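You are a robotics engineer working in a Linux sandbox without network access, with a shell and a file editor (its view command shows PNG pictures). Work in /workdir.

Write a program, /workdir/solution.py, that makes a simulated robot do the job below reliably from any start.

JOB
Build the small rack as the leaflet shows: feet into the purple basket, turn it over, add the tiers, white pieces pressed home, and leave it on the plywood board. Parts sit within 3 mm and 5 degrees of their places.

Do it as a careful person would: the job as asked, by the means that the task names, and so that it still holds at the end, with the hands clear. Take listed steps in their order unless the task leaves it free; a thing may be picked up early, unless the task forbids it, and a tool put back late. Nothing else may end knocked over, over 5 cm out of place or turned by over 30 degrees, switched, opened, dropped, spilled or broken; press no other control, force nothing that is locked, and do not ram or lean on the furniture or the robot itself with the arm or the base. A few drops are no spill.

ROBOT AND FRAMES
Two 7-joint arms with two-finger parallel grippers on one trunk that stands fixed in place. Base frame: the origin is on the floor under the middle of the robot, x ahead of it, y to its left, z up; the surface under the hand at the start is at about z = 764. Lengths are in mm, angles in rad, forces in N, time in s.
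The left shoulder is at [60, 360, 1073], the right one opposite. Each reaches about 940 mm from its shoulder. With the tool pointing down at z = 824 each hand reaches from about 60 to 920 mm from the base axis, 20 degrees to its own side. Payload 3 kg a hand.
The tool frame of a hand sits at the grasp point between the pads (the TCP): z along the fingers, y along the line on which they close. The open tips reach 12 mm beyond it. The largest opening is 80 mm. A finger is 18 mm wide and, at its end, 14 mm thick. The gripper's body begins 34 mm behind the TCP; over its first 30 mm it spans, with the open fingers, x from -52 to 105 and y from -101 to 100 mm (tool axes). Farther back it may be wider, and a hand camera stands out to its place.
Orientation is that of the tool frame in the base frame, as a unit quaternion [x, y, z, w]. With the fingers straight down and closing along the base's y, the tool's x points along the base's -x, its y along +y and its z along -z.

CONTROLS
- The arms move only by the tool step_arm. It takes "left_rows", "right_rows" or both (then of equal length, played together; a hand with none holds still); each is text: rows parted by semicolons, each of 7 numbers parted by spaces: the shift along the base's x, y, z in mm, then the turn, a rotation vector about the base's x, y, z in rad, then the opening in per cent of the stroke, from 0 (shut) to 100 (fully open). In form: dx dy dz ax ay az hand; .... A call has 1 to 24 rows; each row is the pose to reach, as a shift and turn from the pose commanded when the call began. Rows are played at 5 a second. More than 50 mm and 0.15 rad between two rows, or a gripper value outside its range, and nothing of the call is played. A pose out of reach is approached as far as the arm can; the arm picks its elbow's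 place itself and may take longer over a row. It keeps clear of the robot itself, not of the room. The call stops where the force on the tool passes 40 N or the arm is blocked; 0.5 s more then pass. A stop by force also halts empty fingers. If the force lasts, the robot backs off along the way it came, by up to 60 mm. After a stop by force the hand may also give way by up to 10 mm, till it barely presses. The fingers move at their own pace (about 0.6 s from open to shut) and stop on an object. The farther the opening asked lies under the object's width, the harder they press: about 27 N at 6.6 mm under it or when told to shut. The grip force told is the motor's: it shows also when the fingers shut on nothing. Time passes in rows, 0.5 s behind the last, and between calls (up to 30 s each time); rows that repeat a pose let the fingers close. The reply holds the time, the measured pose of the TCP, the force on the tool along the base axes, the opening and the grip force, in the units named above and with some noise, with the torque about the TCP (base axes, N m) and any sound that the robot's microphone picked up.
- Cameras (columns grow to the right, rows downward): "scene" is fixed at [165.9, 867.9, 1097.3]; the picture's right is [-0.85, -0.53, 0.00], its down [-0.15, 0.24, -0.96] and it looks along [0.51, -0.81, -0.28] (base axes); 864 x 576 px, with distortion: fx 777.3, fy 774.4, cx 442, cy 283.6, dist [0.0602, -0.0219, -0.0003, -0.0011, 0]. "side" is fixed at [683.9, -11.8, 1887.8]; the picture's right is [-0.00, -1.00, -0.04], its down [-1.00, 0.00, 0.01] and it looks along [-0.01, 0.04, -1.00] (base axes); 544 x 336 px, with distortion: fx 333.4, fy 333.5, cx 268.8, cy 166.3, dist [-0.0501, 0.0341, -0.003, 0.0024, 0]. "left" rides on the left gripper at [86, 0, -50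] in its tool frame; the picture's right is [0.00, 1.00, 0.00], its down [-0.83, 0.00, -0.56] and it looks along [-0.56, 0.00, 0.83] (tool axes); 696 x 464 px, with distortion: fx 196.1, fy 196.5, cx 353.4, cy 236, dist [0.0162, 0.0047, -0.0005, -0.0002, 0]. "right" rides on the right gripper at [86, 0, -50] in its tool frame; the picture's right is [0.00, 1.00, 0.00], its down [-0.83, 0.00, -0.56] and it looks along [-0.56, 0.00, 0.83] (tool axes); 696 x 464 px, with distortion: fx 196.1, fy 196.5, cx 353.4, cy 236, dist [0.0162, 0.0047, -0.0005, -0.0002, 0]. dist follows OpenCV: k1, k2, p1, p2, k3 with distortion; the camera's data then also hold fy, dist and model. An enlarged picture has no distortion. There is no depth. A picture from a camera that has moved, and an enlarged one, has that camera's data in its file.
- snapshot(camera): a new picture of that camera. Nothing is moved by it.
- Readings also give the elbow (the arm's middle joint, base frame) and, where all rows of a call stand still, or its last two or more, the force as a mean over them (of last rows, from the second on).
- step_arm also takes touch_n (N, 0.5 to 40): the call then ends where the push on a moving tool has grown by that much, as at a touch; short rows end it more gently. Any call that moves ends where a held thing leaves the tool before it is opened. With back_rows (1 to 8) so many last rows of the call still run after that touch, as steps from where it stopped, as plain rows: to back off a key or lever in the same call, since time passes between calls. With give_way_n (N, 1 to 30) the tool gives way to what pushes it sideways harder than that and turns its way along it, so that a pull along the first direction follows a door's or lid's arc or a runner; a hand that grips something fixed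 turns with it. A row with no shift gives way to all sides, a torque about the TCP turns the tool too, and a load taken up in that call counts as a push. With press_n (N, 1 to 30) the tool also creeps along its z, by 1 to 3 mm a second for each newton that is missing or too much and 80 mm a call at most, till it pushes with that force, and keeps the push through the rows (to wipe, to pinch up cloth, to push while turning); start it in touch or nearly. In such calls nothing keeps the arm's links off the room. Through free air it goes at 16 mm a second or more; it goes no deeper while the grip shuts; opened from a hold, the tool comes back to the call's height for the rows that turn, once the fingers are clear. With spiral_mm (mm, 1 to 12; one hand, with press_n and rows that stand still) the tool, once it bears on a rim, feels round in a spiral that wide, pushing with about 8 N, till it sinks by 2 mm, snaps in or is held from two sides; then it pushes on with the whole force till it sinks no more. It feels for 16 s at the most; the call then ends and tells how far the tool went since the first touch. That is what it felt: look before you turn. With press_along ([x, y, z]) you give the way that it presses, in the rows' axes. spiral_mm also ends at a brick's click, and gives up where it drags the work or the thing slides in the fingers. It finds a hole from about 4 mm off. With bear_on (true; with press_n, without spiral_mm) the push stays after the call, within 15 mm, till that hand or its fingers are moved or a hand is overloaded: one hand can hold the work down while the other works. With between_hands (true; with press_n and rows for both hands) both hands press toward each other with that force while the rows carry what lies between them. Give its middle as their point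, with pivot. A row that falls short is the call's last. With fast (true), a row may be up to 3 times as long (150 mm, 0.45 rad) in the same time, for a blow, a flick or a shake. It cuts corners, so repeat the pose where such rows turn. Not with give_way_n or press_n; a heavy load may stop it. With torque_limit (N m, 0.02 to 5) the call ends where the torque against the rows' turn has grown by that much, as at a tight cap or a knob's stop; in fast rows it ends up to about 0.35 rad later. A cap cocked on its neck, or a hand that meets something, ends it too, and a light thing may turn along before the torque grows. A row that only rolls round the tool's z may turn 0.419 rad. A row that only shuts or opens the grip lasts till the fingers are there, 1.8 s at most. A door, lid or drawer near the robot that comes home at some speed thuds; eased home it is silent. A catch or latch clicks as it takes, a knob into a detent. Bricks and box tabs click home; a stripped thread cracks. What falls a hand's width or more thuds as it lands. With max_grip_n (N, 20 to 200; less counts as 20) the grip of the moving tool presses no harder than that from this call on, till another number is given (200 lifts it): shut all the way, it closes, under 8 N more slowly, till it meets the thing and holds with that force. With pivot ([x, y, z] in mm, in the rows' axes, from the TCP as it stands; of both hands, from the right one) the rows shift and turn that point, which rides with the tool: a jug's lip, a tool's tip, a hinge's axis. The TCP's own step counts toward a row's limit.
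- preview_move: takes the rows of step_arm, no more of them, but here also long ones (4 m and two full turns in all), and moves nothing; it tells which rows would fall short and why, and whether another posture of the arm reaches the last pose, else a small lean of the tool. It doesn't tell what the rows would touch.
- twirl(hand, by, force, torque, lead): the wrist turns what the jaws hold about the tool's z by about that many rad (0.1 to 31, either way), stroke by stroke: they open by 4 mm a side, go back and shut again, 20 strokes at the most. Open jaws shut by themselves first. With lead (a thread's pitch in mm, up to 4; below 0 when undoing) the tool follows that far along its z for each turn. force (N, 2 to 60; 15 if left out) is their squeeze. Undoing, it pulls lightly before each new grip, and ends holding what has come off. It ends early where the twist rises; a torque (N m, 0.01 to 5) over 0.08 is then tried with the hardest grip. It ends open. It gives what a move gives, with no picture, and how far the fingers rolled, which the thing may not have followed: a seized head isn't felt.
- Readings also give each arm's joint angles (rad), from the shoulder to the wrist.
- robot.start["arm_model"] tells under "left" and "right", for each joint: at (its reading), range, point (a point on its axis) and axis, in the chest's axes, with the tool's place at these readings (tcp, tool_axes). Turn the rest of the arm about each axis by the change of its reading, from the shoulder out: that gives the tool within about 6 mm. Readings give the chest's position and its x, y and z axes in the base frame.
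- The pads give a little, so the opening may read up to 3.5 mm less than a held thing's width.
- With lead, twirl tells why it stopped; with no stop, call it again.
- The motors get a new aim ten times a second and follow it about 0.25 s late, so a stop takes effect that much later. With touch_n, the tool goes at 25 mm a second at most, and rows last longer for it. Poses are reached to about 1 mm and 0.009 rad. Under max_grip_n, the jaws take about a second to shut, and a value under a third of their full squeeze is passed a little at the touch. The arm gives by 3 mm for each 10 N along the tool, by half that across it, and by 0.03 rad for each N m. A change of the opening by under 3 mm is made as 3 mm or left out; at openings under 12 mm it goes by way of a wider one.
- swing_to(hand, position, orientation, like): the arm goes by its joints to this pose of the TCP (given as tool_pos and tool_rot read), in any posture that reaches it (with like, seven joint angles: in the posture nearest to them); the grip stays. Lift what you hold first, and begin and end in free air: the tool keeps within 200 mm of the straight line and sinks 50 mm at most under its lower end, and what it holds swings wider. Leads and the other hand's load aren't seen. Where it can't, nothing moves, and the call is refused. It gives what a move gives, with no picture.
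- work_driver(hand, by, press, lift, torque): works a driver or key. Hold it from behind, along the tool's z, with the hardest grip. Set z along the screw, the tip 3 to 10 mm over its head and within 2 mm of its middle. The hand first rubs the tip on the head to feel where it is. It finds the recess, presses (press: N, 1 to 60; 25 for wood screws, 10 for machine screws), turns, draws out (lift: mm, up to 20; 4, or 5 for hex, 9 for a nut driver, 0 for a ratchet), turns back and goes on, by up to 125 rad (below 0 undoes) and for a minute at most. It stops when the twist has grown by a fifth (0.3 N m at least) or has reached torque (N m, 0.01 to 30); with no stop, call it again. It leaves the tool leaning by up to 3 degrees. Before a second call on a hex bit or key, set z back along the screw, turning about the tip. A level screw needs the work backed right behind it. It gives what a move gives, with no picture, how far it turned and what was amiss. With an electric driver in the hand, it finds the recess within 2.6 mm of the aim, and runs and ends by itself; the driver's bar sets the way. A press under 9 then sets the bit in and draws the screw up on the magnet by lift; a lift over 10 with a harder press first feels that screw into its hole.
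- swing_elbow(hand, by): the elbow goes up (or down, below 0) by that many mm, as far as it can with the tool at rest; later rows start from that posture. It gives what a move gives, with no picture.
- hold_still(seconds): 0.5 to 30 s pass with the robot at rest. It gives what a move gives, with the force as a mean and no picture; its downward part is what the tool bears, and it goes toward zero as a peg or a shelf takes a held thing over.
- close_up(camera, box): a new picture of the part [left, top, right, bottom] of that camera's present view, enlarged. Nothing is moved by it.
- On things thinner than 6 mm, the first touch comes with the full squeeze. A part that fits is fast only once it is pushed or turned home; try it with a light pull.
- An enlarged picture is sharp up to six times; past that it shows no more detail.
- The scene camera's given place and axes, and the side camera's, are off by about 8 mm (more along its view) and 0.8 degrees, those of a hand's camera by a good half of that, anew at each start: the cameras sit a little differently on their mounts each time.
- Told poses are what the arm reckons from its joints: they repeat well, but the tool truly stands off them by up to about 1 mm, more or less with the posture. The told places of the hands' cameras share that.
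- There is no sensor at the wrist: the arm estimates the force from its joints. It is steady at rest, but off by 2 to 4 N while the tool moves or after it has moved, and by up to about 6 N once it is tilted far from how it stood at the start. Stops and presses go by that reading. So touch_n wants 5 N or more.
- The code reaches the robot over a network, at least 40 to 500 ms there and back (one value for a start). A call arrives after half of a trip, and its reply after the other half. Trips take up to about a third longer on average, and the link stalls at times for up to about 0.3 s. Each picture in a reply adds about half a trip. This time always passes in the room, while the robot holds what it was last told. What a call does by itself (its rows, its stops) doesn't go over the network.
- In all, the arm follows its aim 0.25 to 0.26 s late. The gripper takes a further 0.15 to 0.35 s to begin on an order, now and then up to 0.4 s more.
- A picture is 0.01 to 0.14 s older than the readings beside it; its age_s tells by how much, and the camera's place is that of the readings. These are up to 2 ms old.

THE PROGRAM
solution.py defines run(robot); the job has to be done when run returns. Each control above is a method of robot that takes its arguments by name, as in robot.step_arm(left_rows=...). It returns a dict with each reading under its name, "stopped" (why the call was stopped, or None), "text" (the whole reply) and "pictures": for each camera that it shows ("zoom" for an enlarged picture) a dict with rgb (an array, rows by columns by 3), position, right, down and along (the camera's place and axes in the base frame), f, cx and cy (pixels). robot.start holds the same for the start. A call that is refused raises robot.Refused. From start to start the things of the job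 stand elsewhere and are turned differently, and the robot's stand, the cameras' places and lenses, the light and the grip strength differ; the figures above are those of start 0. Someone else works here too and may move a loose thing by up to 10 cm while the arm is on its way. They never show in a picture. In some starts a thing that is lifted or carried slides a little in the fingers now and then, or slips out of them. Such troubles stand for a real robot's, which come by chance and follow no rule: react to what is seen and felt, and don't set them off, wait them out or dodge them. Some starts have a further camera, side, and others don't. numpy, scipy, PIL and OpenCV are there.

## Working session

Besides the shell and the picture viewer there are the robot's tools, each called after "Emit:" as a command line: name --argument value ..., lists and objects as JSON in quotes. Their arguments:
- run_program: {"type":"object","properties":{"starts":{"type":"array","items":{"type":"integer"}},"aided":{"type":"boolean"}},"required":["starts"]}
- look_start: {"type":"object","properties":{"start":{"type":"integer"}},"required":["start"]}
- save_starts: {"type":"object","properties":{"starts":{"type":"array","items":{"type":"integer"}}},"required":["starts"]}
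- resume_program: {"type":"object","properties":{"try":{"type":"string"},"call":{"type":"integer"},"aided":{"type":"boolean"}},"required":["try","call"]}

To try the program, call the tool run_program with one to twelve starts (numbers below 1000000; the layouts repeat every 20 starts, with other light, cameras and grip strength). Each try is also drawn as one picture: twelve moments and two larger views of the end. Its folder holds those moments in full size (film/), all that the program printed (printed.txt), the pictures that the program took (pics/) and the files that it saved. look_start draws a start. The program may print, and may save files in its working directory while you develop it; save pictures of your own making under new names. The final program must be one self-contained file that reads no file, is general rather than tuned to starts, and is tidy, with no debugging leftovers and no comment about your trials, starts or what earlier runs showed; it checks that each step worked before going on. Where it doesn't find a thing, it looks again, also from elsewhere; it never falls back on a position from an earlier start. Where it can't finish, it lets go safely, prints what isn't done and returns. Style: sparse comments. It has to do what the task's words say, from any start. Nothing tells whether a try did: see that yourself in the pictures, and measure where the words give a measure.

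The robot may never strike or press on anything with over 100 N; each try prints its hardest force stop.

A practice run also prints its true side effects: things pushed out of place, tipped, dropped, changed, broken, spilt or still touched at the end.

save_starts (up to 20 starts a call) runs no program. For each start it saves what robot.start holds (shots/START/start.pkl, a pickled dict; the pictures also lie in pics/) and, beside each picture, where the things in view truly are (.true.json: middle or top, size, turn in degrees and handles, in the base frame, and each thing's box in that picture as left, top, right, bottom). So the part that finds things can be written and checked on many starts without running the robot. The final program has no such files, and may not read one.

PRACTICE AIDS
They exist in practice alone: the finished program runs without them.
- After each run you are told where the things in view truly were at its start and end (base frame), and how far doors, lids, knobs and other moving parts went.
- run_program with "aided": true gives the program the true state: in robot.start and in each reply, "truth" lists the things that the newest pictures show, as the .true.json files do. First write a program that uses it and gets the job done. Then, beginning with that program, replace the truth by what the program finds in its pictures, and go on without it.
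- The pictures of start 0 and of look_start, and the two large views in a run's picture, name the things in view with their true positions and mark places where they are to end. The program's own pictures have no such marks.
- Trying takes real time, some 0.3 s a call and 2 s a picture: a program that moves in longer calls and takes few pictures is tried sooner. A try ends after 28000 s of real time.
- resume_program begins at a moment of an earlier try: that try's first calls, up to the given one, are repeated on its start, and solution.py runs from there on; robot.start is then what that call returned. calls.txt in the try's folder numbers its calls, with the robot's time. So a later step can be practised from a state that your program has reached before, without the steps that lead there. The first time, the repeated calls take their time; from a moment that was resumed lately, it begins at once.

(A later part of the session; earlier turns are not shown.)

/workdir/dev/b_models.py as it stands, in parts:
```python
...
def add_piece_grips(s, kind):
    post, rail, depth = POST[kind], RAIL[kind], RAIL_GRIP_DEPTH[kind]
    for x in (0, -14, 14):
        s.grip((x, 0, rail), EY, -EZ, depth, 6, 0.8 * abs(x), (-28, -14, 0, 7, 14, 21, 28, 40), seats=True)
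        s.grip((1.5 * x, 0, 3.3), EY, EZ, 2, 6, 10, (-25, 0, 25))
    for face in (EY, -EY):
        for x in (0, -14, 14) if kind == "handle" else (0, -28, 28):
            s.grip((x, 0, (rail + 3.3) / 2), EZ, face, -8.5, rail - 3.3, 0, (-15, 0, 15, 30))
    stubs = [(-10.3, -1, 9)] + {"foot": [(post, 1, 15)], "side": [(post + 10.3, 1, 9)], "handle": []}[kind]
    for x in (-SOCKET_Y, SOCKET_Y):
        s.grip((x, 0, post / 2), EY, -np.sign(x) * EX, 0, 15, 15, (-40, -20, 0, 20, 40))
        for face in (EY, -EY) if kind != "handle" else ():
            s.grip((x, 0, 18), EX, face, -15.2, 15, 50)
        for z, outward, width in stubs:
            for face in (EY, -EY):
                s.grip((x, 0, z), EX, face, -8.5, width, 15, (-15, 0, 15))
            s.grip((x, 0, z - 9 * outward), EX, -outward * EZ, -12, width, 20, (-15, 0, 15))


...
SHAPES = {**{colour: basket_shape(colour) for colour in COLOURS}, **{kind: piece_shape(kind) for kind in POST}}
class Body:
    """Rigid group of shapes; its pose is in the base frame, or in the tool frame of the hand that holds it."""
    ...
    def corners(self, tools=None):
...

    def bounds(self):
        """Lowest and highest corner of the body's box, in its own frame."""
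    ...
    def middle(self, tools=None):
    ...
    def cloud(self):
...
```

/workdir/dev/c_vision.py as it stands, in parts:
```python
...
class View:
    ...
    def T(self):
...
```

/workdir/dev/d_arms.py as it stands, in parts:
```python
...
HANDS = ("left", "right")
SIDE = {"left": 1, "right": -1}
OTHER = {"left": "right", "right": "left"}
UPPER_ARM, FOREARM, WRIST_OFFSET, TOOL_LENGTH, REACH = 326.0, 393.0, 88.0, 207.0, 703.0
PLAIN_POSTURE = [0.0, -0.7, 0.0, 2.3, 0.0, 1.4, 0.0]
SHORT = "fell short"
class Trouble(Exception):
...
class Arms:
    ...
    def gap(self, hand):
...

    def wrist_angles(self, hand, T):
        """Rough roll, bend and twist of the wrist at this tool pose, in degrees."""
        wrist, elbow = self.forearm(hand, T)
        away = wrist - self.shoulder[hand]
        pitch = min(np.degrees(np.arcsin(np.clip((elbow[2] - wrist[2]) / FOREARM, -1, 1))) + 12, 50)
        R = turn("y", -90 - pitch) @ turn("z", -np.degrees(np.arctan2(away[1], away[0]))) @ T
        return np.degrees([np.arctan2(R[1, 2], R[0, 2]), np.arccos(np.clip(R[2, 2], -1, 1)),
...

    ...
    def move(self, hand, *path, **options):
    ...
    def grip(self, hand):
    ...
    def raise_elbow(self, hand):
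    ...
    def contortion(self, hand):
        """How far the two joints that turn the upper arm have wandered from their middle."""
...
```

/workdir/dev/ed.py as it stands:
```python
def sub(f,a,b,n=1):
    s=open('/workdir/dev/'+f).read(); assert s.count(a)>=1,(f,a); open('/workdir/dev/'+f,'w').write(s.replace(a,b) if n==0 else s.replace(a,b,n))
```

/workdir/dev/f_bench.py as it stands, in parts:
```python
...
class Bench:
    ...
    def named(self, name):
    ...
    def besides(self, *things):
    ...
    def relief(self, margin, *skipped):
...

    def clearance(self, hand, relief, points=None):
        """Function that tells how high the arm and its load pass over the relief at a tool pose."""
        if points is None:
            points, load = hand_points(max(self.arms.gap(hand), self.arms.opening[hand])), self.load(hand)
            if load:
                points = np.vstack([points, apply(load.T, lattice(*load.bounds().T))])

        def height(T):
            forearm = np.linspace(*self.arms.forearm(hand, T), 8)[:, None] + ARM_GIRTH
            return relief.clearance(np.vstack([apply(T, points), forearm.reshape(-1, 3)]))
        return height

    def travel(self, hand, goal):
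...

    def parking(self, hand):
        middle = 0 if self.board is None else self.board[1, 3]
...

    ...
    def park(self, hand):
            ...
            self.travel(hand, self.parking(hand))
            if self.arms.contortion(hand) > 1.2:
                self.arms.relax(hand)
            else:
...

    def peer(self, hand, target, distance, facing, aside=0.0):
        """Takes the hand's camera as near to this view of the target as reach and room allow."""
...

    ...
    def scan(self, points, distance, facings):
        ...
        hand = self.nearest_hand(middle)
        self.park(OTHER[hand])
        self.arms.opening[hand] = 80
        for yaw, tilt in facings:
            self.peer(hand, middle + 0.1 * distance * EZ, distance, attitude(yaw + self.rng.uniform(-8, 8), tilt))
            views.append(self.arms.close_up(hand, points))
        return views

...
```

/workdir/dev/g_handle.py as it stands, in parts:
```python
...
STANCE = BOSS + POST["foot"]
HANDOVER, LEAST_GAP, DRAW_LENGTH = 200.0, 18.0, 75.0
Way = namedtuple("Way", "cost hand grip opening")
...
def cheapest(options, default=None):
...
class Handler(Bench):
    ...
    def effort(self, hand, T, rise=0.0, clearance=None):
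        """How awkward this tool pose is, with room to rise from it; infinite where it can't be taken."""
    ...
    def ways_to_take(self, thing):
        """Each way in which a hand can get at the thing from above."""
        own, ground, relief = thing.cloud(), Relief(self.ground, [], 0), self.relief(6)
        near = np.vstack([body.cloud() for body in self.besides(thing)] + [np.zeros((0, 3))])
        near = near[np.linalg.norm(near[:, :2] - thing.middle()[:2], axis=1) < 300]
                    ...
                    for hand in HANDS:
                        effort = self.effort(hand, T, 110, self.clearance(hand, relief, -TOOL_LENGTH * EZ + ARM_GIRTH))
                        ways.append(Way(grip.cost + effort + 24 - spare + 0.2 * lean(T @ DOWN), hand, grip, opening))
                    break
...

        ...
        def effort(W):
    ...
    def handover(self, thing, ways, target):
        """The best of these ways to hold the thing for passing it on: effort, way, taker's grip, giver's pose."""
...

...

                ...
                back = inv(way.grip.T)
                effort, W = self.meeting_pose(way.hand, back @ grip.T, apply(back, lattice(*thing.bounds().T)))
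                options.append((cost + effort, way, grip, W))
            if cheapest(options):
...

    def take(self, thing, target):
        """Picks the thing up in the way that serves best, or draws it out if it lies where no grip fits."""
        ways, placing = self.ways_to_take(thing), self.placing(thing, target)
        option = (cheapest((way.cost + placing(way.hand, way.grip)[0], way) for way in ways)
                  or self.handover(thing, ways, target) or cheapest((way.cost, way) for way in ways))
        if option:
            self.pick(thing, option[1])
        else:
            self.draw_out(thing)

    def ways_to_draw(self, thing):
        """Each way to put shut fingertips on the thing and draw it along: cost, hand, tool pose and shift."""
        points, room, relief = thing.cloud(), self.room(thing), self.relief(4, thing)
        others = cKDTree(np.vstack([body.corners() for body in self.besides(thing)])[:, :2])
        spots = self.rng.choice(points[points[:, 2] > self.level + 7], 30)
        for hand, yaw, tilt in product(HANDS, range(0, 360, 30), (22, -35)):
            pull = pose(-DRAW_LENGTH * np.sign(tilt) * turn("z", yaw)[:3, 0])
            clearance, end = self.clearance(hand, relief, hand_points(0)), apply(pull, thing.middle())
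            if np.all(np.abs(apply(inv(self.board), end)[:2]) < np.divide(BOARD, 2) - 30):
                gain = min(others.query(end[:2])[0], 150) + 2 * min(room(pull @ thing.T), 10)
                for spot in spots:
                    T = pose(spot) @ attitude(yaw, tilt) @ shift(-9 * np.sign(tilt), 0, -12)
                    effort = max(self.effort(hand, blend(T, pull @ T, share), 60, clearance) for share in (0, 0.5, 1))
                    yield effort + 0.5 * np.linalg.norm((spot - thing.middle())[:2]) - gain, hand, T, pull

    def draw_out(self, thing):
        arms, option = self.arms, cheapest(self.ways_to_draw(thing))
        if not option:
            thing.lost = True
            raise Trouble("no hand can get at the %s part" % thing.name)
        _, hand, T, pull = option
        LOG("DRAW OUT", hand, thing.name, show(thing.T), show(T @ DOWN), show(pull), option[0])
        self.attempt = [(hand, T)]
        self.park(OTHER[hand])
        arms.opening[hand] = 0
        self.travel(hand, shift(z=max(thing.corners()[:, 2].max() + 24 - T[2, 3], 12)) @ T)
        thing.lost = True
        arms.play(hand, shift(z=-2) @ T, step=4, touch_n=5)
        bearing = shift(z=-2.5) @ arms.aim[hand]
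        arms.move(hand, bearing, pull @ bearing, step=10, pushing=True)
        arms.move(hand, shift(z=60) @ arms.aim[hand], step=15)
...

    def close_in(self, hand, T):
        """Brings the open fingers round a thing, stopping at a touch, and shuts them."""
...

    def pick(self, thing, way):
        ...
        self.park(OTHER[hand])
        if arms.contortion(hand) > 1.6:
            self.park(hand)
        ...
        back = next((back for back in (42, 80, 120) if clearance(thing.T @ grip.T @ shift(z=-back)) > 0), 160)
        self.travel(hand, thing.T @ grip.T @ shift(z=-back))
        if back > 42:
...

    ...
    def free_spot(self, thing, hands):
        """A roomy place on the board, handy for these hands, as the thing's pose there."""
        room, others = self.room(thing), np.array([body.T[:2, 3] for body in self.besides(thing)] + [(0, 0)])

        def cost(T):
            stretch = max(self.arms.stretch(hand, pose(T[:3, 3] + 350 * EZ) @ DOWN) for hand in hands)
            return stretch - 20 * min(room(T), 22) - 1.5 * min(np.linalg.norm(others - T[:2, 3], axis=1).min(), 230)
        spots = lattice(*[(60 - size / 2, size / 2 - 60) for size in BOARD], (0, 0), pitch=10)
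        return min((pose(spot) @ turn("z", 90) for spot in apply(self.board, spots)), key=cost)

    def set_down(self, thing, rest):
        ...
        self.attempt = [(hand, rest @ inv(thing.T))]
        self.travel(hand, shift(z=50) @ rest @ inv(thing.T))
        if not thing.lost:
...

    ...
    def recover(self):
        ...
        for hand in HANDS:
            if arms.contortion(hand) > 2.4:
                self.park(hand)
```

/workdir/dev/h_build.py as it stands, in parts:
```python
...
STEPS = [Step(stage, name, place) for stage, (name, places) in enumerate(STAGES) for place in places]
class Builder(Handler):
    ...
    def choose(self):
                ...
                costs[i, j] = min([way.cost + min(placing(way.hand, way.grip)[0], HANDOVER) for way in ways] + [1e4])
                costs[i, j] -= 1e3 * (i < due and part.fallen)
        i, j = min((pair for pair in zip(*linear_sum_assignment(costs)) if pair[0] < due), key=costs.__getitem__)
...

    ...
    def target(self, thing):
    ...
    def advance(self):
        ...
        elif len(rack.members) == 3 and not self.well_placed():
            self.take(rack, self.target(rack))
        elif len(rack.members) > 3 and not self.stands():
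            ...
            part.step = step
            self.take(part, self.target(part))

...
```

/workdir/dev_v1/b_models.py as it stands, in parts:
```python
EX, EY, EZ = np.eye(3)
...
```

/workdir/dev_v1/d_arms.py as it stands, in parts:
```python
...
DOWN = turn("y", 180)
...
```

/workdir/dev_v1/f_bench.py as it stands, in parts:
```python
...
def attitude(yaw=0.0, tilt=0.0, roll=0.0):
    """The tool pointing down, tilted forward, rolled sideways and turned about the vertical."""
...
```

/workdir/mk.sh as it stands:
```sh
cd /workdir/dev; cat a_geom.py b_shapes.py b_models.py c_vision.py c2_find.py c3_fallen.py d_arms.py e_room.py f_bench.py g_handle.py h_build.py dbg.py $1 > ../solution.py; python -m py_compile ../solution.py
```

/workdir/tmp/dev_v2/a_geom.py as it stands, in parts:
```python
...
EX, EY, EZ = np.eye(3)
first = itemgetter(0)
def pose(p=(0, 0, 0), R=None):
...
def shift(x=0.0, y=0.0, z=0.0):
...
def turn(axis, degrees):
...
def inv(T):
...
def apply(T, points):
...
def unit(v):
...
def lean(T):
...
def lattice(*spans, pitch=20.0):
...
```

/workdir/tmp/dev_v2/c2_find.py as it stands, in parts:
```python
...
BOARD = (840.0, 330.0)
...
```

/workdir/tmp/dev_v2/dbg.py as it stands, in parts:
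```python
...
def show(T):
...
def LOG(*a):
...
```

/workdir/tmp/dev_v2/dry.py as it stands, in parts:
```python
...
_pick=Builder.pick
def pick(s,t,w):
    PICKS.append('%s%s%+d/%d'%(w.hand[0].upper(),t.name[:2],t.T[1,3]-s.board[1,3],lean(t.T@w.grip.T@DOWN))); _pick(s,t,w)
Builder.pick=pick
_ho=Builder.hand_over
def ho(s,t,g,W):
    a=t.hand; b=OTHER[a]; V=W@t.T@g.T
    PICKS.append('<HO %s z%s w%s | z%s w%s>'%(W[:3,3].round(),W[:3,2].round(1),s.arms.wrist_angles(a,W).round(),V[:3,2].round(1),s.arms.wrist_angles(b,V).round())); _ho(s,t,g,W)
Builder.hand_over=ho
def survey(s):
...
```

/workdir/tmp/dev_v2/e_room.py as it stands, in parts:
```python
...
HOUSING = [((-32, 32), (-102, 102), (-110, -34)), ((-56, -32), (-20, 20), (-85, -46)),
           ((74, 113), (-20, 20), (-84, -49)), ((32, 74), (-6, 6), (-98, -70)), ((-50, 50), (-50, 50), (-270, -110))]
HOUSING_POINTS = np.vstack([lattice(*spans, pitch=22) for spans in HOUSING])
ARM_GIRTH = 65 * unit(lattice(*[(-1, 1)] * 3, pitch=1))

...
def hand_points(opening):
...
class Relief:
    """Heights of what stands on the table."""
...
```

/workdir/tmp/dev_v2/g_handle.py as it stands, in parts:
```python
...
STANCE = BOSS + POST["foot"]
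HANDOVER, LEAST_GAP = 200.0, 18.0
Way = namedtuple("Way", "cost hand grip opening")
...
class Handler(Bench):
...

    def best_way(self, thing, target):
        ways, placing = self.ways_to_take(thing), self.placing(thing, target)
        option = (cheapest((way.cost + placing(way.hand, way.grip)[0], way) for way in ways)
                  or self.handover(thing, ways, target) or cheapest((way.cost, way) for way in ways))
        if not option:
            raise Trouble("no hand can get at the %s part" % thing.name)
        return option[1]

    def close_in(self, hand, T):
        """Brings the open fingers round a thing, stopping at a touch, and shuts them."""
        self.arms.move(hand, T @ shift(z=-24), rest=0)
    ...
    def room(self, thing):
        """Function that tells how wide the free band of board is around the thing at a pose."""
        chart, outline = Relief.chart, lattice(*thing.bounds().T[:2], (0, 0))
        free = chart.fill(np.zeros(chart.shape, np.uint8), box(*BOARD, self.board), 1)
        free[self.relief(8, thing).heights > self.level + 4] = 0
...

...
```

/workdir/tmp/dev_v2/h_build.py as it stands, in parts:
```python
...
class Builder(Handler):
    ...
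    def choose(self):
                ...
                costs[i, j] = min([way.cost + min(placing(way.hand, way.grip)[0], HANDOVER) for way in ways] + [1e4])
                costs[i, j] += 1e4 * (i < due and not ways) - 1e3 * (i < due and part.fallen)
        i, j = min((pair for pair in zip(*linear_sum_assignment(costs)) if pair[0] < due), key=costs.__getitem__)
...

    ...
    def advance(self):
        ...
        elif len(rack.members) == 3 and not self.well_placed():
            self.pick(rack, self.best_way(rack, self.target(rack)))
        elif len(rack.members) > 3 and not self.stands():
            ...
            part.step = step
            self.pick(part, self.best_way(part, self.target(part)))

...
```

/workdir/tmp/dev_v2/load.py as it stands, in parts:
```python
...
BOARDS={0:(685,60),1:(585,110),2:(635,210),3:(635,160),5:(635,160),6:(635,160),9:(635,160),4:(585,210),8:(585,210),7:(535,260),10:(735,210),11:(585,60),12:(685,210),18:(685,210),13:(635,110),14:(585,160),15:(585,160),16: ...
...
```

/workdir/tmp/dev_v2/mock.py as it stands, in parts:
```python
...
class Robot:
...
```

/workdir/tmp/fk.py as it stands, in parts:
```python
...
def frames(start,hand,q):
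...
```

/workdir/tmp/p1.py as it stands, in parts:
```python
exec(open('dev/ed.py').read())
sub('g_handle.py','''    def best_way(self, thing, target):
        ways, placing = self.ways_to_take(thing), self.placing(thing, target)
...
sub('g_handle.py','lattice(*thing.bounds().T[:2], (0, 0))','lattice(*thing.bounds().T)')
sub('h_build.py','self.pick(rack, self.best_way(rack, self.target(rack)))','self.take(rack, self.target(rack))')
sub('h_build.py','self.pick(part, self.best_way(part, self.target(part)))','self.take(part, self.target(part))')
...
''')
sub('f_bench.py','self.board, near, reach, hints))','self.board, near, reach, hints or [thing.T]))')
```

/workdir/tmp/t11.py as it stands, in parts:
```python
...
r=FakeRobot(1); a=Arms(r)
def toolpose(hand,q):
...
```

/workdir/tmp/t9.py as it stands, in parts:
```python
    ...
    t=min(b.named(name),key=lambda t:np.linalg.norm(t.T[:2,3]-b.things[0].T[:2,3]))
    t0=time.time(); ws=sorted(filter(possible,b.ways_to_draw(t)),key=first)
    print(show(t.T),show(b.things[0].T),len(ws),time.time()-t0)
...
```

```bash
cd /workdir; cat > tmp/p2.py <<'EOF'
exec(open('dev/ed.py').read())
s=open('dev/g_handle.py').read()
i=s.index('    def take(self'); j=s.index('    def close_in(')
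open('tmp/draw_out.txt','w').write(s[i:j])
s=s[:i]+'''    def best_way(self, thing, target):
        ways, placing = self.ways_to_take(thing), self.placing(thing, target)
        option = (cheapest((way.cost + placing(way.hand, way.grip)[0], way) for way in ways)
                  or self.handover(thing, ways, target) or cheapest((way.cost, way) for way in ways))
        if not option:
            thing.lost = True
            raise Trouble("no hand can get at the %s part" % thing.name)
        return option[1]

'''+s[j:]
open('dev/g_handle.py','w').write(s)
sub('g_handle.py','HANDOVER, LEAST_GAP, DRAW_LENGTH = 200.0, 18.0, 75.0','HANDOVER, LEAST_GAP = 200.0, 18.0')
sub('g_handle.py','lattice(*thing.bounds().T)\n        free','lattice(*thing.bounds().T[:2], (0, 0))\n        free')
sub('h_build.py','self.take(rack, self.target(rack))','self.pick(rack, self.best_way(rack, self.target(rack)))')
sub('h_build.py','self.take(part, self.target(part))','self.pick(part, self.best_way(part, self.target(part)))')
sub('h_build.py','costs[i, j] -= 1e3 * (i < due and part.fallen)','costs[i, j] += 1e4 * (i < due and not ways) - 1e3 * (i < due and part.fallen)')
sub('d_arms.py','''    def wrist_angles(self''','''    def limb(self, hand, T):
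        """Points along the forearm's core, which at the wrist bulges toward the other arm."""
        hub, elbow = T[:3, 3] - TOOL_LENGTH * T[:3, 2], self.forearm(hand, T)[1]
        axis = unit(np.cross(T[:3, 2], elbow - hub))
        wrist = hub + WRIST_OFFSET * np.cross(axis, T[:3, 2])
        return np.linspace([wrist, wrist - SIDE[hand] * WRIST_BULGE * axis], elbow, 8).reshape(-1, 3)

    def wrist_angles(self''')
sub('d_arms.py','UPPER_ARM, FOREARM, WRIST_OFFSET, TOOL_LENGTH, REACH = 326.0, 393.0, 88.0, 207.0, 703.0','UPPER_ARM, FOREARM, WRIST_OFFSET, WRIST_BULGE, TOOL_LENGTH, REACH = 326.0, 393.0, 88.0, 65.0, 207.0, 703.0')
sub('f_bench.py','''    def clearance(self, hand, relief, points=None):
        """Function that tells how high the arm and its load pass over the relief at a tool pose."""
        if points is None:
            points, load = hand_points(max(self.arms.gap(hand), self.arms.opening[hand])), self.load(hand)
            if load:
                points = np.vstack([points, apply(load.T, lattice(*load.bounds().T))])

        def height(T):
            forearm = np.linspace(*self.arms.forearm(hand, T), 8)[:, None] + ARM_GIRTH
''','''    def clearance(self, hand, relief, points=None):
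        """Function that tells how high the arm and its load pass over the relief at a tool pose."""
        if points is None:
            points, load = hand_points(max(self.arms.gap(hand), self.arms.opening[hand])), self.load(hand)
            if load:
                points = np.vstack([points, apply(load.T, lattice(*load.bounds().T))])

        def height(T):
            forearm = self.arms.limb(hand, T)[:, None] + ARM_GIRTH
''')
EOF
python tmp/p2.py; cat >> dev/dry.py <<'EOF'
EOF
python dev/dry.py 0 11 1 7 10 16 2>&1 | cut -c1-330
```

```text
0 (685, 60) The rack is built site [-85. -40.] worst 660 Lfo+175/0 Rfo-175/0 Lpu+0/0 <HO [684. -30. 959.] z[-0.2 -1.   0.1] w[-101.   91.  -62.] | z[-0.   1.  -0.2] w[88. 78. 37.]> Lsi+295/0 Rsi-295/0 Lpi+275/8 Lsi+355/0 Rsi-355/0 Rbl-275/8 Lha+235/0 Rha-235/0 t13
11 (585, 60) The rack is built site [-85. -40.] worst 567 Lfo+175/0 Rfo-175/0 Lpu+0/0 <HO [584. -30. 959.] z[-0.2 -1.   0.1] w[-104.   89.  -63.] | z[-0.   1.  -0.2] w[91. 76. 30.]> Lsi+295/0 Rsi-355/0 Lpi+275/8 Lsi+355/0 Rsi-295/0 Rbl-275/8 Lha+235/0 Rha-235/0 t13
1 (585, 110) The rack is built site [-75. -40.] worst 607 Lfo+175/0 Rfo-175/0 Lpu+0/0 <HO [546.  20. 956.] z[ 0.2 -1.   0.1] w[-119.   78.  -43.] | z[ 0.   1.  -0.2] w[99. 70. 51.]> Lsi+295/0 Rsi-355/0 Lpi+275/8 Lsi+355/0 Rsi-295/0 Rbl-275/8 Lha+235/0 Rha-235/7 t13
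7 (535, 260) The rack is built site [-75. -30.] worst 630 Lfo+175/0 Lfo-175/0 Lpu+0/0 <HO [534.  70. 971.] z[-0.2 -1.   0.1] w[-96.  96. -62.] | z[-0.   1.  -0.2] w[102.  68.  29.]> Lsi+295/0 Lsi+355/0 Lpi+275/8 Lsi-295/0 Lsi-355/0 Lbl-275/8 Lha+235/0 Rha-235/0 t13
10 (735, 210) The rack is built site [-75. -30.] worst 691 Lfo+175/0 Lfo-175/21 Lpu+0/0 <HO [734.  20. 971.] z[-0.2 -1.   0.1] w[-97.  94. -58.] | z[-0.   1.  -0.2] w[89. 75. 45.]> Lsi+295/7 Rsi-355/14 Lpi+275/8 Lsi+355/14 Rsi-295/14 Lbl-275/8 Lha+235/7 Rha-235/28 t12
16 (735, 110) The rack is built site [-75. -30.] worst 677 Lfo+175/7 Rfo-175/21 Lpu+0/0 <HO [734.  20. 963.] z[-0.2 -1.   0.1] w[-97.  94. -59.] | z[-0.   1.  -0.2] w[89. 75. 45.]> Lsi+295/7 Rsi-355/7 Lpi+275/8 Lsi+355/7 Rsi-295/7 Rbl-275/8 Lha+235/0 Rha-235/14 t12
```

```bash
cd /workdir; cat > tmp/t12.py <<'EOF'
exec(open('/workdir/tmp/t11.py').read().split("def model")[0])
def rack(T,n):
    b=Body('purple',T)
    for st in STEPS[:n]: b.members.append((SHAPES[st.name],st.place))
    return b
def event(h,q,p,body):
    q=np.radians(q); f,tcp=frames(r.start,h,q); T=toolpose(h,q); d=np.array(p)-tcp; T=pose(d)@T
    w=f[5][0]+d; ax6=-SIDE[h]*f[5][1]; ax5=f[4][1]; pts=body.cloud(); tree=cKDTree(pts)
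    true=np.linspace([w,w+65*ax6],f[3][0],30).reshape(-1,3)
    dist,i=tree.query(true); k=dist.argmin(); c=pts[i[k]]-w
    print(h,'true %.0f'%dist.min(),'contact (inner,along,other)',np.round([c@ax6,c@ax5,c@np.cross(ax6,ax5)]),'model %.0f'%tree.query(a.limb(h,T))[0].min(), 'lobe err',(a.limb(h,T)[1]-true[1]).round())
b=rack(shift(610.1,19.8,844.1)@turn('z',90.4),8)
event('right',[21,46,-8,81,8,53,11],[767,-178,867],b); event('right',[21,48,-8,80,8,53,11],[766,-176,848],b)
b=rack(shift(503.5,66.5,844.1)@turn('z',90.8),8)
event('left',[-5,9,19,143,41,28,-112],[517,216,870],b); event('left',[-16,12,30,140,34,27,-107],[535,206,874],b);event('left',[-14,12,30,143,40,25,-111],[512,203,860],b)
b=rack(shift(509,63.8,844.1)@turn('z',90.9),8)
event('left',[-87,-47,100,137,83,67,-132],[520,204,872],b); event('left',[-83,-65,94,141,94,84,-134],[498,217,865],b); event('left',[-98,-77,102,134,111,100,37],[535,234,805],b)
EOF
python tmp/t12.py; grep -A12 "PICK right handle \[765" runs/016_start0/log.txt | cut -c1-150 | head -12; grep "confirm purple\|misfit handle" runs/016_start0/log.txt | tail -4
```

```text
right true 64 contact (inner,along,other) [123.  21.  17.] model 70 lobe err [-3. -6. -0.]
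right true 56 contact (inner,along,other) [120.   8.   4.] model 62 lobe err [-3. -6.  0.]
left true 66 contact (inner,along,other) [ 84. -46.  43.] model 71 lobe err [-15.  10.  -4.]
left true 64 contact (inner,along,other) [ 82. -51.  35.] model 66 lobe err [-9.  7. -3.]
left true 53 contact (inner,along,other) [ 83. -41.  29.] model 58 lobe err [-11.   8.  -3.]
left true 62 contact (inner,along,other) [ 69. -22.  57.] model 67 lobe err [-51.  25. -10.]
left true 65 contact (inner,along,other) [60. 25. 65.] model 78 lobe err [-51.  20.  -9.]
left true 56 contact (inner,along,other) [ 61. 131.  31.] model 109 lobe err [-27.   3.  -3.]
PICK right handle [765.9 -176.7 822.0 | -0.1 -0.1 0.4] [0.0 0.0 39.0 | 180.0 0.0 180.0] (6, 0.0, True) 30 32.52 764.7
      #407 t772 l p[ 380.  480. 1172.] e[-0.4 -0.4 -0.3] a[ 0.1 -0.1  0. ] F[ 0. -0.  0.] gap80.1 st397 w[  0.  79. -20.] q[  1. -42. -16. 140. -11.  
      #409 t777 r p[ 767. -178.  867.] e[ 0.9 -0.9  2.9] a[ 0.2 -0.4 -0.5] F[-2. -2. -0.] gap29.4 st640 w[ 1. 53. 15.] q[21. 46. -8. 81.  8. 53. 11.] 
confirm handle [765.2 -176.3 784.7 | -0.1 0.2 0.1] 0.84 v106_right
      #411 t778 r p[ 766. -176.  848.] e[ 0.7 -0.1  0.6] a[ 0.   0.2 -0.3] F[-2. -2. -1.] gap29.4 st643 w[ 0. 53. 15.] q[21. 48. -8. 80.  8. 53. 11.] 
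      #412 t780 r p[ 765. -177.  823.] e[-0.1 -0.3 -0.9] a[ 0.   0.2 -0.3] F[-1. -1.  2.] gap29.4 st643 w[ 0. 51. 15.] q[21. 50. -8. 80.  8. 51. 11.] 
      #413 t782 r p[ 765. -177.  823.] e[-0.1 -0.3 -0.7] a[ 0.   0.3 -0.3] F[-1. -1.  3.] gap5.2 st644 w[ 0. 51. 15.] q[21. 50. -8. 80.  8. 51. 11.] 
gap 5.2
      #414 t784 r p[ 765. -177.  839.] e[ 0.1 -0.6 -0.6] a[ 0.   0.2 -0.3] F[-2. -2.  0.] gap5.2 st643 w[ 0. 52. 15.] q[21. 48. -8. 80.  8. 52. 11.] 
SEAT right handle [610.3 -65.6 1086.4 | 0.1 0.2 0.1] 580.31 783.6
      #415 t787 r p[ 610.  -66. 1131.] e[ 0.  -0.4 -0.3] a[ 0.   0.  -0.1] F[-0. -2. -0.] gap5.2 st599 w[ 0. 74. 28.] q[32. 12. -5. 94.  1. 74. 27.] 
held handle [0.6 -0.4 -0.7 | 0.0 -0.5 -0.6] [0.95] v107_right
misfit handle [0.3 -0.0 0.1 | 0.0 0.1 0.9] 0.82 0.93 [610.1 19.8 844.1 | 90.4 -0.0 -0.1] v104_left
confirm purple [610.3 25.7 844.7 | 91.8 0.3 0.2] 0.8 v107_right
confirm purple [610.6 24.9 845.0 | 91.7 0.4 0.1] 0.79 v108_right
misfit handle [0.2 0.4 -0.5 | 0.0 0.4 -0.4] 0.83 0.83 [610.8 24.5 844.9 | 91.7 0.6 0.0] v109_left
```

```bash
cd /workdir; cat > tmp/p3.py <<'EOF'
exec(open('dev/ed.py').read())
sub('e_room.py','ARM_GIRTH = 65 * unit(lattice(*[(-1, 1)] * 3, pitch=1))','NECK_POINTS = lattice(*HOUSING[-1], pitch=25)\nARM_GIRTH = 80 * unit(lattice((-1, 1), (-1, 1), (-1, 0), pitch=0.5))')
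sub('g_handle.py','''        own, ground, relief = thing.cloud(), Relief(self.ground, [], 0), self.relief(6)
''','''        own, ground, relief, wide = thing.cloud(), Relief(self.ground, [], 0), self.relief(6), self.relief(24)
''')
sub('g_handle.py','''                        effort = self.effort(hand, T, 110, self.clearance(hand, relief, -TOOL_LENGTH * EZ + ARM_GIRTH))
''','''                        effort = self.effort(hand, T, 110, self.clearance(hand, relief, NECK_POINTS))
                        effort += 15 * (self.clearance(hand, wide, NECK_POINTS)(T) < 0)
''')
sub('g_handle.py','arms.contortion(hand) > 1.6','arms.contortion(hand) > CONTORTED')
sub('g_handle.py','arms.contortion(hand) > 2.4','arms.contortion(hand) > 2 * CONTORTED')
sub('f_bench.py','self.arms.contortion(hand) > 1.2','self.arms.contortion(hand) > CONTORTED')
sub('d_arms.py','PLAIN_POSTURE = [0.0, -0.7, 0.0, 2.3, 0.0, 1.4, 0.0]','PLAIN_POSTURE, CONTORTED = [0.0, -0.7, 0.0, 2.3, 0.0, 1.4, 0.0], 1.2')
sub('f_bench.py','''    def parking(self''','''    def descend(self, hand, goal):
        """Travels to a low pose; where the forearm will pass near something, the elbow is raised first."""
        lift = -self.clearance(hand, self.relief(60), NECK_POINTS)(goal)
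        if lift > 0:
            LOG("  descend", lift)
            self.travel(hand, shift(z=lift) @ goal)
            self.arms.raise_elbow(hand)
        self.travel(hand, goal)

    def parking(self''')
sub('g_handle.py','self.travel(hand, thing.T @ grip.T @ shift(z=-back))','self.descend(hand, thing.T @ grip.T @ shift(z=-back))')
sub('g_handle.py','self.travel(hand, shift(z=50) @ rest @ inv(thing.T))','self.descend(hand, shift(z=50) @ rest @ inv(thing.T))')
sub('g_handle.py','''        """A roomy place on the board, handy for these hands, as the thing's pose there."""
        room, others = self.room(thing), np.array([body.T[:2, 3] for body in self.besides(thing)] + [(0, 0)])
''','''        """A roomy place on the board, handy for these hands and clear of the wrists that fetch the other things."""
        room, others = self.room(thing), np.array([body.middle() for body in self.besides(thing)] + [(0, 0, 0)])
        wrists = np.vstack([self.arms.limb(HANDS[int(p[1] < self.board[1, 3])], pose(p) @ DOWN)[:6] for p in others])
        half_size = thing.bounds()[1, :2]
''')
sub('g_handle.py','''            return stretch - 20 * min(room(T), 22) - 1.5 * min(np.linalg.norm(others - T[:2, 3], axis=1).min(), 230)
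''','''            distance = np.linalg.norm((others - T[:3, 3])[:, :2], axis=1).min()
            passage = np.linalg.norm(np.maximum(np.abs(apply(inv(T), wrists)[:, :2]) - half_size, 0), axis=1).min()
            return stretch - 20 * min(room(T), 22) - 1.5 * min(distance, 230) - 3 * min(passage, 115)
''')
EOF
python tmp/p3.py
cat > tmp/p4.py <<'EOF'
exec(open('dev/ed.py').read())
sub('dry.py',"lean(t.T@w.grip.T@DOWN))); _pick(s,t,w)","""lean(t.T@w.grip.T@DOWN)))
    if t is not s.rack:
        d=cKDTree(s.rack.cloud()).query(s.arms.limb(w.hand,t.T@w.grip.T))[0].min()
        if d<130: PICKS[-1]+='(%d)'%d
    _pick(s,t,w)""")
sub('dry.py',"'<HO %s z%s w%s | z%s w%s>'%(W[:3,3].round(),W[:3,2].round(1),s.arms.wrist_angles(a,W).round(),V[:3,2].round(1),s.arms.wrist_angles(b,V).round())","'<HO %s>'%(W[:3,3].round(),)")
EOF
python tmp/p4.py; python dev/dry.py 0 11 1 7 10 16 2 3 4 12 13 14 17 2>&1 | cut -c1-330
```

```text
0 (685, 60) The rack is built site [-75. -10.] worst 660 Lfo+175/0 Rfo-175/0 Rpu+0/0 <HO [646. -50. 981.]> Lsi+295/0 Rsi-355/0 Lpi+275/8 Lsi+355/0 Rsi-295/0 Rbl-275/8 Lha+235/0(94) Rha-235/0(89) t13
11 (585, 60) The rack is built site [-75. -10.] worst 567 Lfo+175/0 Rfo-175/0 Lpu+0/0 <HO [584. -30. 959.]> Lsi+295/0 Rsi-355/0 Lpi+275/8 Lsi+355/0 Rsi-295/0 Rbl-275/8 Rha-235/14(112) Lha+235/0(95) t13
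1 (585, 110) The rack is built site [-75. -20.] worst 619 Lfo+175/0 Rfo-175/0 Lpu+0/0 <HO [546.  20. 956.]> Lsi+295/0 Rsi-295/0 Lpi+275/8 Lsi+355/0 Rsi-355/0 Rbl-275/8 Lha+235/0(101) Rha-235/14(112) t12
7 (535, 260) The rack is built site [-75. -30.] worst 630 Lfo+175/0 Lfo-175/0 Lpu+0/0 <HO [534.  70. 971.]> Lsi+295/0 Lsi+355/0 Lpi+275/8 Lsi-295/0 Lsi-355/0 Lbl-275/8(116) Lha+235/0(89) Rha-235/0(107) t13
10 (735, 210) The rack is built site [-75. -30.] worst 691 Lfo+175/0 Lfo-175/21 Lpu+0/0 <HO [734.  20. 971.]> Lsi+295/7 Rsi-355/14 Lpi+275/8 Lsi+355/14 Rsi-295/14 Lbl-275/8 Lha+235/7(95) Rha-235/28(112) t12
16 (735, 110) The rack is built site [-75. -10.] worst 685 Lfo+175/7 Rfo-175/21 Lpu+0/0 <HO [734.  20. 963.]> Lsi+355/7 Rsi-355/7 Lpi+275/8 Lsi+295/7 Rsi-295/7 Rbl-275/8 Lha+235/0(88) Rha-235/21(113) t12
2 (635, 210) The rack is built site [-75. -30.] worst 659 Lfo+175/0 Lfo-175/0 Lpu+0/0 <HO [637.  13. 965.]> Lsi+295/0 Rsi-355/0 Lpi+275/8 Lsi+355/0 Rsi-295/0 Lbl-275/8(128) Lha+235/0(97) Rha-235/0(92) t13
3 (635, 160) The rack is built site [-75. -20.] worst 668 Lfo+175/0 Lfo-175/0 Lpu+0/0 <HO [637. -37. 965.]> Lsi+295/0 Rsi-355/0 Lpi+275/8 Lsi+355/0 Rsi-295/0 Lbl-275/8 Lha+235/0(92) Rha-235/14(115) t12
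4 (585, 210) The rack is built site [-75. -30.] worst 625 Lfo+175/0 Lfo-175/0 Lpu+0/0 <HO [584. 120. 959.]> Lsi+295/0 Rsi-355/0 Lpi+275/8 Lsi+355/0 Rsi-295/0 Lbl-275/8(120) Lha+235/0(97) Rha-235/14(118) t13
12 (685, 210) The rack is built site [-75. -30.] worst 678 Lfo+175/0 Lfo-175/7 Lpu+0/0 <HO [684. 120. 959.]> Lsi+295/0 Rsi-355/0 Lpi+275/8 Lsi+355/0 Rsi-295/7 Lbl-275/8 Lha+235/0(98) Rha-235/21(114) t13
13 (635, 110) The rack is built site [-75. -20.] worst 659 Lfo+175/0 Rfo-175/0 Lpu+0/0 <HO [596.  20. 956.]> Lsi+295/0 Rsi-355/0 Lpi+275/8 Lsi+355/0 Rsi-295/0 Rbl-275/8 Lha+235/0(101) Rha-235/21(116) t13
14 (585, 160) The rack is built site [-75. -30.] worst 645 Lfo+175/0 Lfo-175/0 Lpu+0/0 <HO [546.  70. 956.]> Lsi+355/0 Rsi-355/0 Lpi+275/8 Lsi+295/0 Rsi-295/0 Rbl-275/8 Lha+235/0(105) Rha-235/21(124) t14
17 (685, 160) The rack is built site [-85. -20.] worst 684 Lfo+175/0 Lfo-175/14 Lpu+0/0 <HO [684.  70. 959.]> Lsi+295/0 Rsi-295/0 Lpi+275/8 Lsi+355/0 Rsi-355/0 Lbl-275/8 Lha+235/0(95) Rha-235/21(117) t13
```

```bash
cd /workdir; cat > tmp/t13.py <<'EOF'
src=open('/workdir/dev/dry.py').read().split("if __name__")[0]; exec(src)
def LOG(*a): pass
mode=sys.argv[1]; rng=np.random.default_rng(int(sys.argv[2]))
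def state(k,nsteps):
    global n; n=k
    b=Builder(Robot(k)); survey(b); b.rack=b.things[0]; x,y=BOARDS[k]
    rest=sorted(b.things[1:],key=lambda t:abs(t.T[1,3]-y))
    for st in STEPS[:nsteps]:
        t=[t for t in (rest if st.name!='side' else rest[::-1]) if t.name==st.name and t in b.things][0]; b.things.remove(t)
        b.rack.members.append((SHAPES[st.name],st.place))
        if len(b.rack.members)==3: b.rack.T=b.target(b.rack)
    b.todo=STEPS[nsteps:]; return b
def verdict(b,t,place):
    target=b.rack.T@place; ways=b.ways_to_take(t); placing=b.placing(t,target)
    if not ways: return 'X'
    return 'd' if cheapest((w.cost+placing(w.hand,w.grip)[0],w) for w in ways) else 'h'
for k in map(int,sys.argv[3:]):
    if mode=='move':
        for name,ns in (('pink',4),('blue',7)):
            b=state(k,ns); t=b.named(name)[0]; T0=t.T; out=[]
            for dy in range(-100,101,25):
                row=''
                for dx in range(-75,76,25):
                    t.T=shift(dx,dy*(1 if name=='blue' else -1))@T0
                    free=b.relief(0,t).clearance(t.corners())>-3 and np.hypot(dx,dy)<=100
                    row+=verdict(b,t,STEPS[ns].place) if free else '.'
                out.append(row)
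            print(k,name,' '.join(out))
    else:
        for name,ns in (('side',5),('handle',8)):
            b=state(k,ns); t=b.named(name)[0]; t.fallen=True; out=[]
            for dy in (-260,-220,-180,-140,-70,0,70,140,180,220,260):
                row=''
                for dx in (-40,0,40,100,160):
                    for _ in range(20):
                        T=shift(b.rack.T[0,3]+dx,b.rack.T[1,3]+dy,779.6)@turn('z',rng.uniform(0,360))@turn('x',90); t.T=T@shift(z=-t.bounds()[:,2].mean())
                        free=b.relief(0,t).clearance(t.corners())>-3
                        if free: break
                    row+=('o' if b.ways_to_take(t) else 'X') if free else '.'
                out.append(row)
            print(k,name,' '.join(out))
EOF
(python tmp/t13.py move 0 0 1 7 10 16 > tmp/o1.txt 2>&1 &); python tmp/t13.py flat 0 0 1 7 10 16 3; sleep 20; cat tmp/o1.txt
```

```text
0 side ..... ..... ..... ..... ...XX ....X ....X o.... ooo.. oo... oo...
0 handle ooo.. ooo.. ooo.. XXXX. ...XX ...XX ...XX ooXX. ooo.. ooo.. ooo..
1 side ..... ..... ..... ..... ....o ....o ...oo o..X. ooo.. oo... oo...
1 handle ooo.. ooo.. ooo.. XXoX. ...XX ...XX ...XX oXXXX ooX.. ooo.. ooo..
7 side ..... ..... ..... ..... ....X ....o ...oo o.oX. ooo.. oo... oo...
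7 handle ooo.. ooo.. ooo.. oXo.. ...XX ...XX ...XX XXXXX oXXX. ooo.. ooo..
10 side ..... ..... ..... ..... ....X ....X ...XX o..X. ooo.. ooo.. oo...
10 handle ooo.. ooo.. ooo.. Xo... ....X ...XX ...XX XoXXX oooX. ooo.. ooo..
16 side ..... ..... ..... ..... ...XX ....X ....X o..X. ooo.. oo... oo...
16 handle ooo.. ooo.. ooo.. oXXX. ...XX ...XX ...XX oXXX. ooo.. ooo.. ooo..
3 side ..... ..... ..... ..... ....o ....X ...oo o.oX. ooo.. oo... oo...
3 handle ooo.. ooo.. ooo.. XoX.. ...XX ...XX ...XX oXXXX oXo.. ooo.. ooo..
0 pink ....... .dddd.. ddddd.. ddddd.. ddddd.. ddddd.. ddddd.. .dddd.. .......
0 blue ....... .dddd.. ddddd.. ddddd.. ddddd.. ddddd.. ddddd.. ....... .......
1 pink ....... .dddd.. ddddd.. ddddd.. ddddd.. ddddd.. ddddd.. .dddd.. ...d...
1 blue ....... .dddd.. ddddd.. ddddd.. ddddd.. ddddd.. ddddd.. ....... .......
7 pink ....... .dddd.. ddddd.. ddddd.. ddddd.. ddddd.. ddddd.. .dddd.. ...d...
7 blue ....... .dddd.. ddddd.. ddddd.. ddddd.. ddddd.. ddddd.. ....... .......
10 pink ....... .dddd.. ddddd.. ddddd.. ddddd.. ddddd.. ddddd.. .dddd.. ...d...
10 blue ....... .dddd.. ddddd.. ddddd.. ddddd.. ddddd.. ddddd.. ....... .......
16 pink ....... .dddd.. ddddd.. ddddd.. ddddd.. ddddd.. ddddd.. .dddd.. .......
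16 blue ....... .dddd.. ddddd.. ddddd.. ddddd.. ddddd.. ddddd.. ....... .......
```

```bash
cd /workdir; cat > tmp/p5.py <<'EOF'
exec(open('dev/ed.py').read())
sub('b_models.py','''            s.grip((x, 0, (rail + 3.3) / 2), EZ, face, -8.5, rail - 3.3, 0, (-15, 0, 15, 30))''','''            s.grip((x, 0, (rail + 3.3) / 2), EZ, face, -8.5, rail - 3.3, 0, (-42, -30, -15, 0, 15, 28))''')
sub('b_models.py','''            s.grip((x, 0, 18), EX, face, -15.2, 15, 50)''','''            s.grip((x, 0, 18), EX, face, -15.2, 15, 50)''')
sub('b_models.py','''                s.grip((x, 0, z), EX, face, -8.5, width, 15, (-15, 0, 15))''','''                s.grip((x, 0, z), EX, face, -8.5, width, 15, (-42, -30, -15, 0, 15, 28))''')
EOF
python tmp/p5.py; python tmp/t13.py flat 0 0 1 7 10 16 3
```

```text
0 side ..... ..... ..... ..... ...XX ....X ....o o.... ooo.. oo... oo...
0 handle ooo.. ooo.. ooo.. XXXX. ...XX ...XX ...XX oooo. ooo.. ooo.. ooo..
1 side ..... ..... ..... ..... ....o ....o ...oo o..o. ooo.. oo... oo...
1 handle ooo.. ooo.. ooo.. oXoX. ...XX ...XX ...XX oXooX ooo.. ooo.. ooo..
7 side ..... ..... ..... ..... ....X ....o ...oo o.oo. ooo.. oo... oo...
7 handle ooo.. ooo.. ooo.. oXo.. ...XX ...XX ...Xo XoXXX oooX. ooo.. ooo..
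10 side ..... ..... ..... ..... ....X ....X ...XX o..o. ooo.. ooo.. oo...
10 handle ooo.. ooo.. ooo.. Xo... ....X ...XX ...XX XoooX oooX. ooo.. ooo..
16 side ..... ..... ..... ..... ...XX ....X ....X o..o. ooo.. oo... oo...
16 handle ooo.. ooo.. ooo.. oXXX. ...XX ...XX ...XX oXXX. ooo.. ooo.. ooo..
3 side ..... ..... ..... ..... ....o ....o ...oo o.oo. ooo.. oo... oo...
3 handle ooo.. ooo.. ooo.. ooX.. ...XX ...XX ...XX ooooX oXo.. ooo.. ooo..
```

```bash
cd /workdir; (cat dev/resume.py; echo "MOST_TROUBLES=3; RESUME=(1,'018_start1',96); LOST=()") > dev/x.py; sh mk.sh x.py; python - <<'EOF'
import pickle
for f in ('018_start1/v096_left',):
    d=pickle.load(open('/workdir/runs/%s.pkl'%f,'rb')); print([(t[0],t[2],len(t[3]),t[4]) for t in d['things']])
EOF
```

```text
[('purple', None, 9, np.False_), ('handle', None, 1, False), ('handle', None, 1, True)]
```

Emit:
resume_program --try "018_start1" --call 374 --aided true

```text
start 1: the program ran to its end; ended at 1089 s after 106 calls; force stops 0; side effects: none; picture: runs/020_start1/film.png
truly, at the start (base frame, mm): plywood board top [585.0, 110.0, 772.0], turned -90.0 degrees; purple basket middle [605.0, 110.0, 795.0], turned -90.0 degrees; small pink basket middle [497.0, 385.0, 795.0], turned -90.0 degrees; small blue basket middle [497.0, -165.0, 795.0], turned -90.0 degrees; small foot panel middle [665.0, 285.0, 801.0], turned -90.0 degrees; small foot panel middle [665.0, -65.0, 801.0], turned -90.0 degrees; small side panel middle [665.0, 405.0, 821.0], turned -90.0 degrees; small side panel middle [665.0, -185.0, 821.0], turned -90.0 degrees; small side panel middle [665.0, 465.0, 821.0], turned -90.0 degrees; small side panel middle [665.0, -245.0, 821.0], turned -90.0 degrees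; arched handle middle [665.0, 345.0, 800.0], turned -90.0 degrees; arched handle middle [665.0, -125.0, 800.0], turned -90.0 degrees; rack parts board middle [585.0, 110.0, 774.0], turned -90.0 degrees; rack leaflet middle [889.0, 122.0, 897.0], turned -90.0 degrees
truly, at the end (base frame, mm): plywood board top [585.0, 110.0, 772.0], turned -90.0 degrees; purple basket middle [503.0, 67.0, 821.0], turned -89.0 degrees; small pink basket middle [504.0, 67.0, 923.0], turned 91.0 degrees; small blue basket middle [504.0, 66.0, 1025.0], turned -89.0 degrees; small foot panel middle [502.0, 152.0, 800.0], turned -89.0 degrees; small foot panel middle [505.0, -18.0, 800.0], turned -89.0 degrees; small side panel middle [502.0, 152.0, 881.0], turned -89.0 degrees; small side panel middle [505.0, -18.0, 881.0], turned 91.0 degrees; small side panel middle [503.0, 151.0, 984.0], turned -89.0 degrees; small side panel middle [505.0, -19.0, 983.0], turned -89.0 degrees; arched handle middle [514.0, 213.0, 779.0], turned 72.0 degrees; arched handle middle [505.0, -19.0, 1064.0], turned -89.0 degrees
Trouble: no hand can get at the handle part
Trouble: no hand can get at the handle part
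Trouble: no hand can get at the handle part
Trouble: no hand can get at the handle part
Not done, still to be fitted: handle
```

```bash
cd /workdir; cat > tmp/p6.py <<'EOF'
exec(open('dev/ed.py').read())
s=open('dev/g_handle.py').read()
i=s.index('    def best_way(self'); j=s.index('    def close_in(')
s=s[:i]+'''    def take(self, thing, target):
        """Picks the thing up in the way that serves best, or pushes it out if it lies where no grip fits."""
        ways, placing = self.ways_to_take(thing), self.placing(thing, target)
        option = (cheapest((way.cost + placing(way.hand, way.grip)[0], way) for way in ways)
                  or self.handover(thing, ways, target) or cheapest((way.cost, way) for way in ways))
        if option:
            self.pick(thing, option[1])
        else:
            self.push_out(thing)

    def strokes(self, thing):
        """Each way for shut fingers to push the thing along the board: cost, hand, first tool pose and shift."""
        points, relief, tight = thing.cloud(), self.relief(4), self.relief(0)
        clearances = {hand: self.clearance(hand, relief, hand_points(0)) for hand in HANDS}
        for bearing, length in product(range(0, 360, 20), (70, 120)):
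            line = shift(*thing.middle()[:2], max(points[:, 2].min(), self.level) + 4.5) @ turn("z", bearing)
            shifts = [pose(share * length * line[:3, 0]) for share in (0, 1, 0.25, 0.5, 0.75)]
            moved = Body(thing.name, shifts[1] @ thing.T, thing.members)
            on_board = np.all(np.abs(apply(inv(self.board), moved.middle())[:2]) < np.divide(BOARD, 2) - 35)
            if not on_board or min(tight.clearance(apply(S, points)) for S in shifts[1:]) < -4:
                continue
            x, y, _ = apply(inv(line), points).T
            start, gain = pose(apply(line, (x[np.abs(y) < 22].min() - 24, 0, 0))), len(self.ways_to_take(moved))
            for hand, yaw, tilt in product(HANDS, range(0, 360, 30), (0, 20, -35, -48)):
                T = start @ attitude(yaw, tilt) @ shift(-9 * np.sign(tilt), 0, -12)
                if all(self.effort(hand, S @ T, 60, clearances[hand]) < np.inf for S in shifts):
                    yield self.effort(hand, T) + 0.2 * length - 12 * np.sqrt(gain), hand, T, shifts[1]

    def push_out(self, thing):
        arms, thing.lost = self.arms, True
        option = cheapest(self.strokes(thing))
        if not option:
            raise Trouble("no hand can get at the %s part" % thing.name)
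        _, hand, T, stroke = option
        LOG("PUSH OUT", hand, thing.name, show(thing.T), show(T @ DOWN), show(stroke), option[0])
        self.attempt, arms.opening[hand] = [(hand, T)], 0
        self.descend(hand, shift(z=40) @ T)
        arms.move(hand, T, step=5, touch_n=6)
        arms.move(hand, stroke @ T, step=5, touch_n=12)
        arms.move(hand, shift(z=60) @ stroke @ T, step=15)
        thing.T = stroke @ thing.T

'''+s[j:]
open('dev/g_handle.py','w').write(s)
sub('h_build.py','self.pick(rack, self.best_way(rack, self.target(rack)))','self.take(rack, self.target(rack))')
sub('h_build.py','self.pick(part, self.best_way(part, self.target(part)))','self.take(part, self.target(part))')
sub('h_build.py','costs[i, j] += 1e4 * (i < due and not ways) - 1e3 * (i < due and part.fallen)','costs[i, j] -= 2e4 * (i < due and part.fallen)')
sub('g_handle.py','''        self.park(OTHER[hand])
        if arms.contortion(hand) > CONTORTED:
            self.park(hand)
        arms.opening[hand] = way.opening
''','''        self.make_ready(hand, way.opening)
''')
sub('g_handle.py','''        self.attempt, arms.opening[hand] = [(hand, T)], 0
''','''        self.attempt = [(hand, T)]
        self.make_ready(hand, 0)
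''')
sub('f_bench.py','''    def peer(self''','''    def make_ready(self, hand, opening):
        self.park(OTHER[hand])
        if self.arms.contortion(hand) > CONTORTED:
            self.park(hand)
        self.arms.opening[hand] = opening

    def peer(self''')
sub('h_build.py','''        self.park(OTHER[hand])
        arms.opening[hand] = 0
''','''        self.make_ready(hand, 0)
''')
sub('f_bench.py','''        self.park(OTHER[hand])
        self.arms.opening[hand] = 80
''','''        self.make_ready(hand, 80)
''')
EOF
python tmp/p6.py; sed -i 's/ws=sorted(filter(possible,b.ways_to_draw(t)),key=first)/print("ways",len(b.ways_to_take(t))); t.lost=True; ws=sorted(b.strokes(t),key=first)/' tmp/t9.py; python tmp/t9.py
```

```text
ways 0
[513.6 197.5 782.3 | -0.3 0.3 -93.9] [503.2 66.7 844.3 | 91.0 -0.4 0.1] 8 3.0857317447662354
   34 left [430.0 218.9 792.2 | 90.0 48.0 0.0] [120.0 0.0 0.0 | 0.0 0.0 0.0]
   35 left [437.3 246.7 792.2 | 90.0 48.0 0.0] [65.8 -23.9 0.0 | 0.0 0.0 0.0]
   35 left [431.5 218.5 792.2 | 60.0 48.0 0.0] [70.0 0.0 0.0 | 0.0 0.0 0.0]
   36 left [438.8 246.3 792.2 | 60.0 48.0 0.0] [65.8 -23.9 0.0 | 0.0 0.0 0.0]
ways 0
[586.2 178.0 784.9 | -5.5 0.2 9.9] [551.0 67.6 843.9 | -89.1 0.0 -0.1] 0 2.0454185009002686
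```

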